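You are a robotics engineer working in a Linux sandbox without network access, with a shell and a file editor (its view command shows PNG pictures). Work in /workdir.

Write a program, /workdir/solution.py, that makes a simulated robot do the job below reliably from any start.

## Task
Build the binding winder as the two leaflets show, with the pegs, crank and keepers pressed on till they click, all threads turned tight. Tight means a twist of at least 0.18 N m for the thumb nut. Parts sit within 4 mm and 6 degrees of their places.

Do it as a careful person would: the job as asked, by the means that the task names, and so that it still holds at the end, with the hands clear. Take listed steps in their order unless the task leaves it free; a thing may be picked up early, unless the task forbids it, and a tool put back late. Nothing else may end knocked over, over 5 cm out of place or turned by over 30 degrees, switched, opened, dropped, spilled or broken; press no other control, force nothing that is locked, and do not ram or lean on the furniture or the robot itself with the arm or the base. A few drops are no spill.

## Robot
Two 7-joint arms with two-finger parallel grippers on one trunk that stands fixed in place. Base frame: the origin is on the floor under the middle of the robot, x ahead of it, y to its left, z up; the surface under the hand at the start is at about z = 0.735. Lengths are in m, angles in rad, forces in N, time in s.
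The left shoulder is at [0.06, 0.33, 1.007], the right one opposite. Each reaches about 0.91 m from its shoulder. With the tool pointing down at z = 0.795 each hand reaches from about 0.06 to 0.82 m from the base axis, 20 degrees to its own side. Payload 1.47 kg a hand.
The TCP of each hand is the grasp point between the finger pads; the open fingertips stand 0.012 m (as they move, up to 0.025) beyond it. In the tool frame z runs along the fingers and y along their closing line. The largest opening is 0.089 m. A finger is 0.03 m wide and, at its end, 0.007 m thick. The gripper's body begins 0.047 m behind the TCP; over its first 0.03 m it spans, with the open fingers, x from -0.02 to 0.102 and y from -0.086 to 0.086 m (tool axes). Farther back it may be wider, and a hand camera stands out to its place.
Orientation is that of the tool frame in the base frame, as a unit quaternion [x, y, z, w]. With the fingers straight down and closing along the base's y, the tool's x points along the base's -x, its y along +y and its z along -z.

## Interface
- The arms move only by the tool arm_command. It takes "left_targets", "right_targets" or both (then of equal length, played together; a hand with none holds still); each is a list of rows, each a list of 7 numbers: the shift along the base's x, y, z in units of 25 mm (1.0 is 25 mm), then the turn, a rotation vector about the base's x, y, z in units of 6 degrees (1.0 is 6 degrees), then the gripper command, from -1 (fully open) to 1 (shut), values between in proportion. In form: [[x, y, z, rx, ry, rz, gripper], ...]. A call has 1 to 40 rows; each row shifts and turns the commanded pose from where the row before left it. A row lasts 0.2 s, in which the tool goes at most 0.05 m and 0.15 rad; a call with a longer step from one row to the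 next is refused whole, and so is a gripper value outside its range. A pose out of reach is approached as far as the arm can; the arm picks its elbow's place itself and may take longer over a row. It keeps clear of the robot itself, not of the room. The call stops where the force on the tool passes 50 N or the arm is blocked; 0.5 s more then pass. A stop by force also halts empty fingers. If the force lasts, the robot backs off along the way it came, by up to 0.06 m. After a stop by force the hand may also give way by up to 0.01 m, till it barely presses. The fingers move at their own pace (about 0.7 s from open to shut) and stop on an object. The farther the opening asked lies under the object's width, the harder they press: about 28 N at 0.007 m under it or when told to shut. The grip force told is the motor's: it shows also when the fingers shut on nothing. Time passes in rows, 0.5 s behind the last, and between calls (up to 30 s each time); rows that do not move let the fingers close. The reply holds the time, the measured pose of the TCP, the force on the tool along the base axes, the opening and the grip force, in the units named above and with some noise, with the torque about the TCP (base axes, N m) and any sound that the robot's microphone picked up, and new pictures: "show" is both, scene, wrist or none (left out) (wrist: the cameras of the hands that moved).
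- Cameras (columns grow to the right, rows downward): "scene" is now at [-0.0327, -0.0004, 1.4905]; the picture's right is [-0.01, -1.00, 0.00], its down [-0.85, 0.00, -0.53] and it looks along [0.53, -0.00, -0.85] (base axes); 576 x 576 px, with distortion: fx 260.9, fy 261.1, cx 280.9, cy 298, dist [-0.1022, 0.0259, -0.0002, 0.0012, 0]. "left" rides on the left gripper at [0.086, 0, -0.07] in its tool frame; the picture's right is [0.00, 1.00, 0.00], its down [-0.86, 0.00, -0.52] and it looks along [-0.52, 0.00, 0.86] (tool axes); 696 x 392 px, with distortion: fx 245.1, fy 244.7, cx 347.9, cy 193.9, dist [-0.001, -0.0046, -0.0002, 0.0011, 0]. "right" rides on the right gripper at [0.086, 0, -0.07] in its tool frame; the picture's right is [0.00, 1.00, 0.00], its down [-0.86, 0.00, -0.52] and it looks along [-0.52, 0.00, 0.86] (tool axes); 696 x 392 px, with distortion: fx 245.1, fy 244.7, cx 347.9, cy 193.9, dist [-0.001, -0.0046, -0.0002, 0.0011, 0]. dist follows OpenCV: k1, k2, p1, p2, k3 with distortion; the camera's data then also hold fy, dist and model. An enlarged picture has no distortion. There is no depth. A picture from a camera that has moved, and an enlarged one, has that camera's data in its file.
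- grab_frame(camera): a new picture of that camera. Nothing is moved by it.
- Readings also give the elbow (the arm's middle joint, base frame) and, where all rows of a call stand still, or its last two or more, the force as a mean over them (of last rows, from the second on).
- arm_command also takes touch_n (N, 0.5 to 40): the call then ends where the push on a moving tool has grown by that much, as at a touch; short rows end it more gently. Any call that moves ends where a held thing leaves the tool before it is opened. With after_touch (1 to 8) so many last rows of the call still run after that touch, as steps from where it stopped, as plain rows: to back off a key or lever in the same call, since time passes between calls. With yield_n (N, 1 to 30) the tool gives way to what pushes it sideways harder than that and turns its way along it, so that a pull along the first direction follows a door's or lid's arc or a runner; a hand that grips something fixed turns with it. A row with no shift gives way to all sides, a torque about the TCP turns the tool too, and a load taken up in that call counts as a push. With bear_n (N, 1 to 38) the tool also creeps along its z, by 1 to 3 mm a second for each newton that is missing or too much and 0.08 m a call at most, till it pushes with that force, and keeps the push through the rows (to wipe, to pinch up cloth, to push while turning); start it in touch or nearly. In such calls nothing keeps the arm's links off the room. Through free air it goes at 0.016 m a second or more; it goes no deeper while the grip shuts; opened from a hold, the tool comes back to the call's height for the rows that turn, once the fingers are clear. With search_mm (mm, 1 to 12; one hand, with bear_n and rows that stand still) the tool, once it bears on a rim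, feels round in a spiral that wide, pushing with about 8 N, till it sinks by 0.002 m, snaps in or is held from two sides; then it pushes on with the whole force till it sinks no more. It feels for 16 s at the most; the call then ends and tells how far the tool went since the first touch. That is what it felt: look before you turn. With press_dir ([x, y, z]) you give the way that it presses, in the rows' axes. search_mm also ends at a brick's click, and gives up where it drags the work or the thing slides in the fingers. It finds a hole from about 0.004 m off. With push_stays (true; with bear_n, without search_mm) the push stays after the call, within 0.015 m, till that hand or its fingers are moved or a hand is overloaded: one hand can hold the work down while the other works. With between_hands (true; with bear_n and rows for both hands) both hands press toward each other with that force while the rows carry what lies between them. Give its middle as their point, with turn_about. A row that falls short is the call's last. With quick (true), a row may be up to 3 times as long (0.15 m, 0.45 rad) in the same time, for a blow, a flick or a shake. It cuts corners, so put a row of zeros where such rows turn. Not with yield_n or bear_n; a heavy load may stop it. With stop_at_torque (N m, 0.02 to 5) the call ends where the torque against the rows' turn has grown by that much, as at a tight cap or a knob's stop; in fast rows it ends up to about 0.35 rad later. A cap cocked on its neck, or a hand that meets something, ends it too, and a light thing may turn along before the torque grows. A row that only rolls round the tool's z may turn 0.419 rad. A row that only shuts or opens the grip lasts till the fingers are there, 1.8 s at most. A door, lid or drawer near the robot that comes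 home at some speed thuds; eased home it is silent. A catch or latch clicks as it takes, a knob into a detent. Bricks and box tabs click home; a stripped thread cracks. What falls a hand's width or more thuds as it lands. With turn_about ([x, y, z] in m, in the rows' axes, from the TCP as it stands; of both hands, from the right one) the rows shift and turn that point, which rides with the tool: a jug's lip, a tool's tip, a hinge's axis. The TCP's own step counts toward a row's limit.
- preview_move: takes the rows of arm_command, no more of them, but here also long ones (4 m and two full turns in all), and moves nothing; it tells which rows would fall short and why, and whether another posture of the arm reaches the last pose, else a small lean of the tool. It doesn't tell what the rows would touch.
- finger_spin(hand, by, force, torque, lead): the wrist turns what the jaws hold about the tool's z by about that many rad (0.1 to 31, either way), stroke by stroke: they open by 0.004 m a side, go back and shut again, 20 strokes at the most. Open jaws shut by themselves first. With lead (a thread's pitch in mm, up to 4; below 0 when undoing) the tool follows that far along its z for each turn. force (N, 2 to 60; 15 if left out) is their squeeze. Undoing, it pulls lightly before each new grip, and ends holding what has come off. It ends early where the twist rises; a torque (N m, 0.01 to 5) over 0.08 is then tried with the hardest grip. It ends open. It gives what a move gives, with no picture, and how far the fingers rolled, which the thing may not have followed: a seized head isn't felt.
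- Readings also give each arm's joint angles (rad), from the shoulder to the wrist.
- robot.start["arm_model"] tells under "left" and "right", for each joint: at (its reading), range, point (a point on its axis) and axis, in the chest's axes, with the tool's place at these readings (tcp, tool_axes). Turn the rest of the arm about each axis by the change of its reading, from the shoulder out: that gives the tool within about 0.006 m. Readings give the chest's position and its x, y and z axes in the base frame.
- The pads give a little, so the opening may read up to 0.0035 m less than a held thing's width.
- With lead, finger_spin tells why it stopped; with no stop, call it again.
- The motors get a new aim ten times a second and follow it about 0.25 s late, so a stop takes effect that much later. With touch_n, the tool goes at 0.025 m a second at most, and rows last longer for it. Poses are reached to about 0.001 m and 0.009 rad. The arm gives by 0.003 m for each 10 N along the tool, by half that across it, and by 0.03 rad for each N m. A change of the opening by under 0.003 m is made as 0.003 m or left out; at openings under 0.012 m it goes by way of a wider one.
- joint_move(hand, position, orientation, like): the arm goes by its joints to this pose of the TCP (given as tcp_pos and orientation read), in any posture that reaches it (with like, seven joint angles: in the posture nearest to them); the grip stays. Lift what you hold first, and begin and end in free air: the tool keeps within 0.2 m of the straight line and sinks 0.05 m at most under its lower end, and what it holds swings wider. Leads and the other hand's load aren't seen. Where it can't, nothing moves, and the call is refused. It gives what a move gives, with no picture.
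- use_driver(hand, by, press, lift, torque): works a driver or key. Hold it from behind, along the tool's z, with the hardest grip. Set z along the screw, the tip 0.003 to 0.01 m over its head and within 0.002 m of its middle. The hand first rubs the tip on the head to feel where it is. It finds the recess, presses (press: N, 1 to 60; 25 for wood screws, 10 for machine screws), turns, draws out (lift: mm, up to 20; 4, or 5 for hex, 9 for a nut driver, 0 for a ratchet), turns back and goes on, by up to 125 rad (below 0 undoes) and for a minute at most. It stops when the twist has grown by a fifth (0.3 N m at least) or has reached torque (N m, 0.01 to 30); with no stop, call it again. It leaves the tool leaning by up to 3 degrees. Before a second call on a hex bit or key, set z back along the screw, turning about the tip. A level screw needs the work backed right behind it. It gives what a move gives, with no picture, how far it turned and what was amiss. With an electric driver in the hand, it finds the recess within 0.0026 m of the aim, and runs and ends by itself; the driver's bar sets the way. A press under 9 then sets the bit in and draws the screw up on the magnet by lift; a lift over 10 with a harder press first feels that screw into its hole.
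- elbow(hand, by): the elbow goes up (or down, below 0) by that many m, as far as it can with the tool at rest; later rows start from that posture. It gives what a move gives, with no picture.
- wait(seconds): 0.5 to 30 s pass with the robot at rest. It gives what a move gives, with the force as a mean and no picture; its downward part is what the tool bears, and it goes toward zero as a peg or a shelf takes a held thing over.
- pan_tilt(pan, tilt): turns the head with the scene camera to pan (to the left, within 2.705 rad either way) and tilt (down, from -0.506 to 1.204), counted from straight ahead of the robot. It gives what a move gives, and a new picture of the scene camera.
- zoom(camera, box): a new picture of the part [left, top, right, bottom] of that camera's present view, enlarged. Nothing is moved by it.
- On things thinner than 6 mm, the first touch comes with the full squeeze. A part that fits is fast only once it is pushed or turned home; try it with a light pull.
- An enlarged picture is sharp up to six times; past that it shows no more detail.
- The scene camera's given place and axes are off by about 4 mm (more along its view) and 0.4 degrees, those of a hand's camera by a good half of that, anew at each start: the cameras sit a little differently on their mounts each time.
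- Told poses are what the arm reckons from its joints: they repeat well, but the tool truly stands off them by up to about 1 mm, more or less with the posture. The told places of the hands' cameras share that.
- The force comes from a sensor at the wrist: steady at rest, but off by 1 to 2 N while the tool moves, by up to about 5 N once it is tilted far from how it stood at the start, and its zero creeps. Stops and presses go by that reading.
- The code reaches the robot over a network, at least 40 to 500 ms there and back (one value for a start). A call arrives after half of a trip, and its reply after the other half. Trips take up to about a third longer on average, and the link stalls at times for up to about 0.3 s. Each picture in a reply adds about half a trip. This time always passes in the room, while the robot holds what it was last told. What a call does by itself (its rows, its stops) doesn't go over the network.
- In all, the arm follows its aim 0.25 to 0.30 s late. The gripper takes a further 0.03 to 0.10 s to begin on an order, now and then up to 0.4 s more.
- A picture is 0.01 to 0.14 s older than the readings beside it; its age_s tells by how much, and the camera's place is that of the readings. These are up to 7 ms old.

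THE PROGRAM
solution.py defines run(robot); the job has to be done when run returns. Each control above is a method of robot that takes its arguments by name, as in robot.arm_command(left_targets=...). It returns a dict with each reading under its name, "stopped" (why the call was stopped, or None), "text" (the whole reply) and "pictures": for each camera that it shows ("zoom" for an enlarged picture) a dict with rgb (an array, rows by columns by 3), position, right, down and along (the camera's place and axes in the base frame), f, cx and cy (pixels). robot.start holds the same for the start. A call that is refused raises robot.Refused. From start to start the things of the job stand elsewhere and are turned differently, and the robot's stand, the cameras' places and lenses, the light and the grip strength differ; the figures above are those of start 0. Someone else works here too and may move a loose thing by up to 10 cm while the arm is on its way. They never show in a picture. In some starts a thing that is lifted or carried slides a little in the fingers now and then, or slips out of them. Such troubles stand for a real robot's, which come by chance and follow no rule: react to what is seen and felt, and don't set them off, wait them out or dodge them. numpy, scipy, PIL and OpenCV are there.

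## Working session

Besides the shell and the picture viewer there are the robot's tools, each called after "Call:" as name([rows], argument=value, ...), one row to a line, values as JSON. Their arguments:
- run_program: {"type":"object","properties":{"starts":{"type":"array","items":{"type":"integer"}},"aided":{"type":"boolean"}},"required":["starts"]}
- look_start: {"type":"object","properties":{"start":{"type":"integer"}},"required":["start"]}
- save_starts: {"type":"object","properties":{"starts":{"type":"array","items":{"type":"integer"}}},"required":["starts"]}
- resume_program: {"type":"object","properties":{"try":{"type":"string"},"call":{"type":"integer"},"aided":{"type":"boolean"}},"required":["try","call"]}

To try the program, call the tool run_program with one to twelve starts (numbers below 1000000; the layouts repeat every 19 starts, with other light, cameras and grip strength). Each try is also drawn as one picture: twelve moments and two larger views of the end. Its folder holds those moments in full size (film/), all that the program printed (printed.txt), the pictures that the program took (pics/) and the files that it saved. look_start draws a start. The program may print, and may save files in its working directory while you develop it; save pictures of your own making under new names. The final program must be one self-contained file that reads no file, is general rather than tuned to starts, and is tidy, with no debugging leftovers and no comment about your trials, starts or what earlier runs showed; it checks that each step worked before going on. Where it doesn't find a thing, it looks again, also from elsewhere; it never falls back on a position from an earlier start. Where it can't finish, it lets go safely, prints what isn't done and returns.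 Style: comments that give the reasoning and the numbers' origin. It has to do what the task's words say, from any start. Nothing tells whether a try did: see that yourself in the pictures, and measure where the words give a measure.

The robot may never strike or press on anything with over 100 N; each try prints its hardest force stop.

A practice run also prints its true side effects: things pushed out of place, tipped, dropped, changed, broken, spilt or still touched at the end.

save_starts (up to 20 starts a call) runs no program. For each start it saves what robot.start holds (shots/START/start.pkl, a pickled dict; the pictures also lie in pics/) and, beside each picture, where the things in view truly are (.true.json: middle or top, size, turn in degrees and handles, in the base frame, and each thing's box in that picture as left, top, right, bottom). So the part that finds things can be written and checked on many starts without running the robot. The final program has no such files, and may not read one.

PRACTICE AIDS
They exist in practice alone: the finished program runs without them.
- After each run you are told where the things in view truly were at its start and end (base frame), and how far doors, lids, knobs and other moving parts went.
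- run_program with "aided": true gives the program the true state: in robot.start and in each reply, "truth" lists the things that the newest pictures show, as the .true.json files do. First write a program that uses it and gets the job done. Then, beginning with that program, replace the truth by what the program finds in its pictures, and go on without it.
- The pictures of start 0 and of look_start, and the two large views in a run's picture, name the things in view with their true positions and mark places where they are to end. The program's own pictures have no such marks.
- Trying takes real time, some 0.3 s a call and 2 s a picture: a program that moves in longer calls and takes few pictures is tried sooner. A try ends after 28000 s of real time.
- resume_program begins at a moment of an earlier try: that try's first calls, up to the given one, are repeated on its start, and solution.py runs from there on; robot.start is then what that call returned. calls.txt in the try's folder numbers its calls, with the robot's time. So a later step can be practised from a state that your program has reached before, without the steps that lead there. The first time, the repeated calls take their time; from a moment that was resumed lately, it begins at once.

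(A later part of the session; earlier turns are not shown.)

Call:
run_program(starts=[148,149,150,151,154,157])

```text
start 148: the program ran to its end; ended at 1239 s after 702 calls; force stops 0; side effects: none; picture: runs/039_start148/film.png
truly, at the start (base frame, m): winder base middle [0.423, 0.105, 0.755], turned -90.0 degrees; forked upright middle [0.446, 0.271, 0.79], turned 49.0 degrees; forked upright middle [0.314, 0.325, 0.79], turned 56.0 degrees; reel axle middle [0.432, -0.264, 0.811], turned -77.0 degrees; binding roll middle [0.596, 0.056, 0.76], turned -17.0 degrees; reel disc middle [0.292, -0.198, 0.75], turned 11.0 degrees; fork keeper middle [0.377, -0.061, 0.754], turned 23.0 degrees; guide peg middle [0.354, 0.253, 0.751], turned -53.0 degrees; fork keeper middle [0.32, 0.188, 0.754], turned 171.0 degrees; guide peg middle [0.508, -0.324, 0.742], turned -107.0 degrees; thumb nut middle [0.606, 0.295, 0.749], turned -39.0 degrees; red crank middle [0.609, 0.24, 0.749], turned 172.0 degrees; winder project board middle [0.433, 0.105, 0.739], turned -90.0 degrees; spindle rest block middle [0.508, -0.135, 0.757], turned -90.0 degrees
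truly, at the end (base frame, m): winder base middle [0.427, 0.106, 0.755], turned -91.0 degrees; forked upright middle [0.453, 0.151, 0.796], turned 88.0 degrees; forked upright middle [0.451, 0.061, 0.796], turned -92.0 degrees; reel axle middle [0.451, 0.1, 0.825], turned 178.0 degrees; binding roll middle [0.452, 0.114, 0.825], turned 178.0 degrees; reel disc middle [0.451, 0.091, 0.825], turned 178.0 degrees; fork keeper middle [0.451, 0.061, 0.843], turned -93.0 degrees; guide peg middle [0.374, 0.085, 0.782], turned -137.0 degrees; fork keeper middle [0.453, 0.151, 0.843], turned 89.0 degrees; guide peg middle [0.376, 0.129, 0.782], turned -91.0 degrees; thumb nut middle [0.451, 0.079, 0.825], turned 178.0 degrees; red crank middle [0.453, 0.028, 0.807], turned -2.0 degrees
The binding winder is built.

start 149: the program ran to its end; ended at 1660 s after 956 calls; force stops 0; side effects: none; picture: runs/039_start149/film.png
truly, at the start (base frame, m): winder base middle [0.577, -0.006, 0.755], turned -89.0 degrees; forked upright middle [0.644, 0.415, 0.781], turned 87.0 degrees; forked upright middle [0.622, 0.141, 0.79], turned 104.0 degrees; reel axle middle [0.758, -0.309, 0.811], turned -28.0 degrees; binding roll middle [0.544, -0.144, 0.76], turned 102.0 degrees; reel disc middle [0.471, -0.329, 0.75], turned -152.0 degrees; fork keeper middle [0.69, -0.033, 0.754], turned -134.0 degrees; guide peg middle [0.507, -0.237, 0.751], turned 161.0 degrees; fork keeper middle [0.436, 0.176, 0.754], turned -80.0 degrees; guide peg middle [0.613, -0.347, 0.751], turned -91.0 degrees; thumb nut middle [0.754, 0.288, 0.749], turned -57.0 degrees; red crank middle [0.719, 0.152, 0.753], turned -171.0 degrees; winder project board middle [0.587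, -0.006, 0.739], turned -89.0 degrees
truly, at the end (base frame, m): winder base middle [0.575, -0.01, 0.755], turned -89.0 degrees; forked upright middle [0.6, 0.035, 0.796], turned 91.0 degrees; forked upright middle [0.601, -0.055, 0.796], turned -89.0 degrees; reel axle middle [0.6, -0.015, 0.825], turned -179.0 degrees; binding roll middle [0.599, -0.001, 0.824], turned -179.0 degrees; reel disc middle [0.599, -0.023, 0.825], turned 1.0 degrees; fork keeper middle [0.601, -0.055, 0.843], turned 92.0 degrees; guide peg middle [0.523, 0.012, 0.781], turned -120.0 degrees; fork keeper middle [0.6, 0.035, 0.843], turned 91.0 degrees; guide peg middle [0.524, -0.032, 0.781], turned -88.0 degrees; thumb nut middle [0.6, -0.036, 0.825], turned 1.0 degrees; red crank middle [0.6, -0.087, 0.807], turned -179.0 degrees
Trying again: the upright cannot be put on as it is held
Trying again: the upright is not in its place
The binding winder is built.

start 150: the program ran to its end; ended at 1122 s after 676 calls; force stops 0; side effects: none; picture: runs/039_start150/film.png
truly, at the start (base frame, m): winder base middle [0.497, 0.0, 0.755], turned 5.0 degrees; forked upright middle [0.277, 0.298, 0.79], turned 95.0 degrees; forked upright middle [0.282, 0.009, 0.79], turned 65.0 degrees; reel axle middle [0.535, -0.406, 0.802], turned 86.0 degrees; binding roll middle [0.349, 0.134, 0.76], turned -170.0 degrees; reel disc middle [0.308, -0.338, 0.75], turned -150.0 degrees; fork keeper middle [0.353, 0.374, 0.754], turned -71.0 degrees; guide peg middle [0.63, -0.165, 0.742], turned -154.0 degrees; fork keeper middle [0.27, 0.084, 0.754], turned 83.0 degrees; guide peg middle [0.578, -0.122, 0.751], turned 70.0 degrees; thumb nut middle [0.434, 0.348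, 0.75], turned 122.0 degrees; red crank middle [0.544, 0.228, 0.753], turned 49.0 degrees; spindle rest block middle [0.505, -0.24, 0.757], turned -90.0 degrees; winder project board middle [0.43, 0.0, 0.739], turned -90.0 degrees; leaflet middle [0.776, 0.08, 0.868], turned -89.0 degrees
truly, at the end (base frame, m): winder base middle [0.499, -0.003, 0.755], turned 4.0 degrees; forked upright middle [0.542, 0.025, 0.796], turned -176.0 degrees; forked upright middle [0.452, 0.018, 0.796], turned 4.0 degrees; reel axle middle [0.503, 0.022, 0.825], turned 94.0 degrees; binding roll middle [0.489, 0.02, 0.825], turned 94.0 degrees; reel disc middle [0.511, 0.022, 0.825], turned 94.0 degrees; fork keeper middle [0.452, 0.018, 0.843], turned -176.0 degrees; guide peg middle [0.48, -0.057, 0.781], turned 4.0 degrees; fork keeper middle [0.542, 0.025, 0.843], turned 4.0 degrees; guide peg middle [0.524, -0.053, 0.782], turned 61.0 degrees; thumb nut middle [0.524, 0.023, 0.825], turned -86.0 degrees; red crank middle [0.574, 0.031, 0.808], turned 94.0 degrees
The binding winder is built.

start 151: the program ran to its end; ended at 1410 s after 712 calls; force stops 1, the hardest at 50 N; side effects: none; picture: runs/039_start151/film.png
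truly, at the start (base frame, m): winder base middle [0.432, 0.131, 0.755], turned -85.0 degrees; forked upright middle [0.475, 0.501, 0.79], turned -114.0 degrees; forked upright middle [0.654, 0.312, 0.79], turned 118.0 degrees; reel axle middle [0.629, 0.182, 0.811], turned 178.0 degrees; binding roll middle [0.4, -0.032, 0.76], turned -105.0 degrees; reel disc middle [0.433, -0.187, 0.75], turned 91.0 degrees; fork keeper middle [0.405, 0.443, 0.754], turned 87.0 degrees; guide peg middle [0.366, -0.09, 0.751], turned 16.0 degrees; fork keeper middle [0.497, 0.456, 0.754], turned 89.0 degrees; guide peg middle [0.529, -0.195, 0.751], turned 90.0 degrees; thumb nut middle [0.517, 0.264, 0.75], turned 11.0 degrees; red crank middle [0.391, 0.492, 0.753], turned -46.0 degrees; spindle rest block middle [0.583, -0.094, 0.757], turned -89.0 degrees; winder project board middle [0.504, 0.145, 0.739], turned -89.0 degrees
truly, at the end (base frame, m): winder base middle [0.432, 0.131, 0.755], turned -85.0 degrees; forked upright middle [0.453, 0.178, 0.796], turned 95.0 degrees; forked upright middle [0.461, 0.089, 0.796], turned 94.0 degrees; reel axle middle [0.458, 0.126, 0.825], turned 5.0 degrees; binding roll middle [0.457, 0.14, 0.825], turned -175.0 degrees; reel disc middle [0.459, 0.118, 0.825], turned 5.0 degrees; fork keeper middle [0.453, 0.178, 0.843], turned -85.0 degrees; guide peg middle [0.378, 0.149, 0.782], turned -83.0 degrees; fork keeper middle [0.461, 0.089, 0.843], turned -87.0 degrees; guide peg middle [0.382, 0.105, 0.781], turned -151.0 degrees; thumb nut middle [0.46, 0.105, 0.825], turned -175.0 degrees; red crank middle [0.464, 0.054, 0.807], turned 5.0 degrees
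The binding winder is built.

start 154: the program ran to its end; ended at 1214 s after 691 calls; force stops 0; side effects: none; picture: runs/039_start154/film.png
truly, at the start (base frame, m): winder base middle [0.346, 0.092, 0.755], turned -3.0 degrees; forked upright middle [0.552, 0.175, 0.79], turned -68.0 degrees; forked upright middle [0.383, -0.019, 0.79], turned -117.0 degrees; reel axle middle [0.596, -0.071, 0.811], turned -165.0 degrees; binding roll middle [0.286, -0.039, 0.76], turned 124.0 degrees; reel disc middle [0.371, -0.317, 0.75], turned -126.0 degrees; fork keeper middle [0.358, 0.427, 0.754], turned -4.0 degrees; guide peg middle [0.509, -0.369, 0.742], turned 122.0 degrees; fork keeper middle [0.529, 0.08, 0.754], turned 162.0 degrees; guide peg middle [0.355, -0.134, 0.751], turned 161.0 degrees; thumb nut middle [0.508, 0.241, 0.75], turned -58.0 degrees; red crank middle [0.601, 0.249, 0.748], turned -111.0 degrees; winder project board middle [0.43, 0.05, 0.739], turned -90.0 degrees; spindle rest block middle [0.505, -0.19, 0.757], turned -90.0 degrees; leaflet middle [0.795, 0.131, 0.868], turned -83.0 degrees
truly, at the end (base frame, m): winder base middle [0.346, 0.092, 0.755], turned -4.0 degrees; forked upright middle [0.393, 0.114, 0.796], turned 176.0 degrees; forked upright middle [0.303, 0.12, 0.796], turned -4.0 degrees; reel axle middle [0.354, 0.117, 0.825], turned 87.0 degrees; binding roll middle [0.34, 0.118, 0.825], turned -93.0 degrees; reel disc middle [0.363, 0.117, 0.825], turned 87.0 degrees; fork keeper middle [0.393, 0.114, 0.843], turned 176.0 degrees; guide peg middle [0.321, 0.041, 0.782], turned 2.0 degrees; fork keeper middle [0.303, 0.12, 0.843], turned 176.0 degrees; guide peg middle [0.364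, 0.039, 0.783], turned -26.0 degrees; thumb nut middle [0.375, 0.116, 0.825], turned -93.0 degrees; red crank middle [0.426, 0.111, 0.807], turned -93.0 degrees
The binding winder is built.

start 157: the program ran to its end; ended at 1214 s after 673 calls; force stops 1, the hardest at 50 N; side effects: none; picture: runs/039_start157/film.png
truly, at the start (base frame, m): winder base middle [0.579, 0.081, 0.755], turned 91.0 degrees; forked upright middle [0.382, 0.384, 0.79], turned -90.0 degrees; forked upright middle [0.329, 0.18, 0.79], turned 174.0 degrees; reel axle middle [0.605, -0.123, 0.811], turned -13.0 degrees; binding roll middle [0.43, 0.072, 0.76], turned 26.0 degrees; reel disc middle [0.422, -0.212, 0.75], turned 99.0 degrees; fork keeper middle [0.496, 0.293, 0.754], turned 1.0 degrees; guide peg middle [0.356, -0.064, 0.751], turned -135.0 degrees; fork keeper middle [0.381, 0.321, 0.754], turned 21.0 degrees; guide peg middle [0.443, -0.098, 0.751], turned 66.0 degrees; thumb nut middle [0.431, 0.231, 0.75], turned -16.0 degrees; red crank middle [0.602, 0.353, 0.753], turned -99.0 degrees; spindle rest block middle [0.55, -0.132, 0.757], turned -90.0 degrees; winder project board middle [0.476, 0.108, 0.739], turned -90.0 degrees; reel leaflet middle [0.799, -0.312, 0.855], turned -96.0 degrees
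truly, at the end (base frame, m): winder base middle [0.58, 0.081, 0.755], turned 91.0 degrees; forked upright middle [0.556, 0.035, 0.796], turned 92.0 degrees; forked upright middle [0.554, 0.125, 0.796], turned 92.0 degrees; reel axle middle [0.554, 0.085, 0.825], turned 1.0 degrees; binding roll middle [0.554, 0.071, 0.825], turned 1.0 degrees; reel disc middle [0.555, 0.094, 0.825], turned 1.0 degrees; fork keeper middle [0.554, 0.125, 0.843], turned 92.0 degrees; guide peg middle [0.632, 0.061, 0.781], turned 123.0 degrees; fork keeper middle [0.556, 0.035, 0.843], turned 93.0 degrees; guide peg middle [0.631, 0.104, 0.782], turned 90.0 degrees; thumb nut middle [0.554, 0.106, 0.825], turned -179.0 degrees; red crank middle [0.552, 0.157, 0.807], turned -178.0 degrees
The binding winder is built.
```

```bash
cd /workdir; cmp solution.py final_v4.py && echo same
```

```text
same
```

View /workdir/runs/039_start157/film.png

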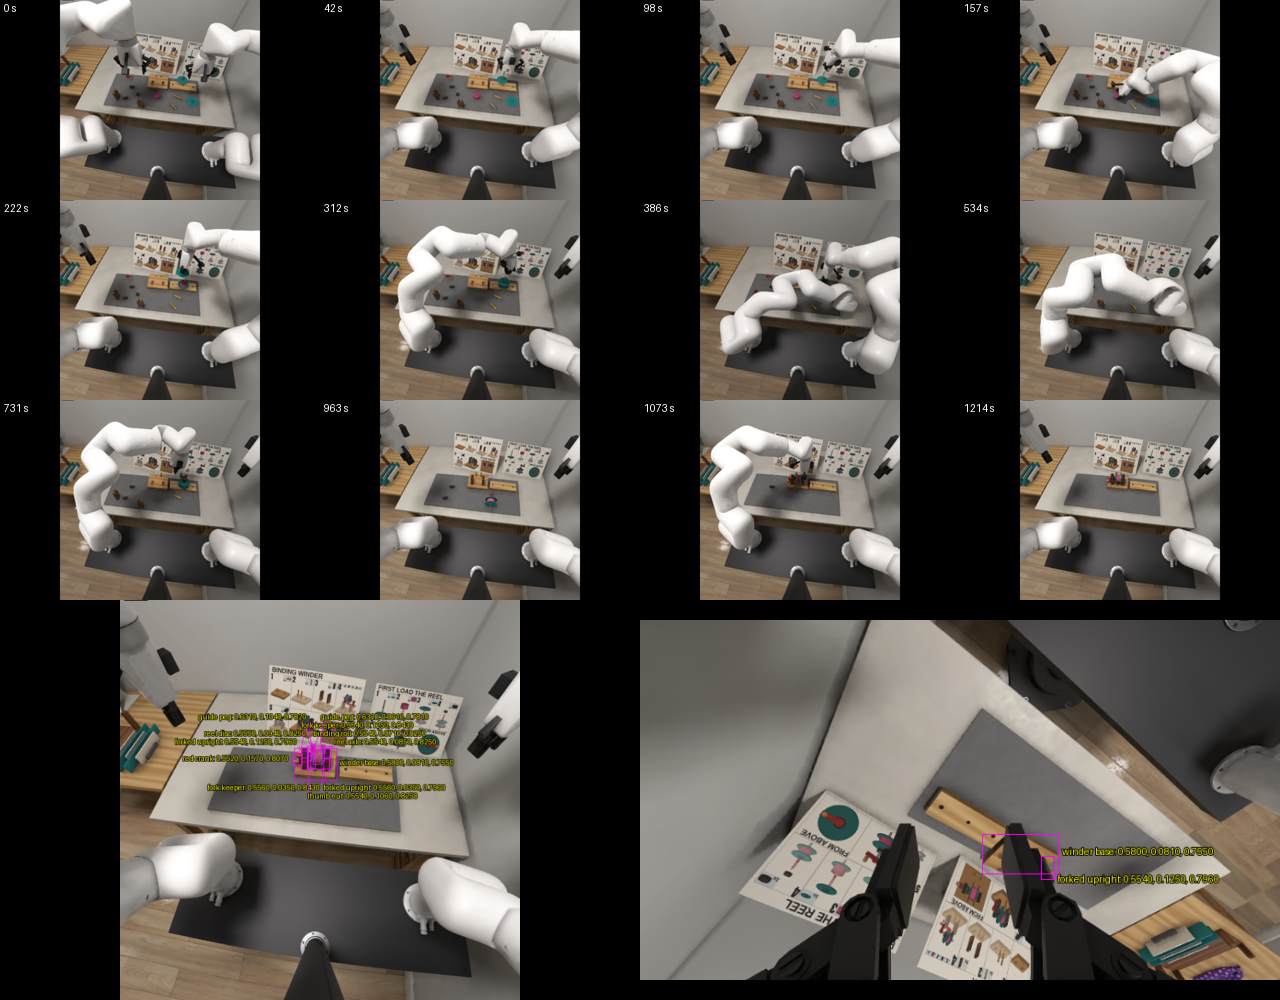

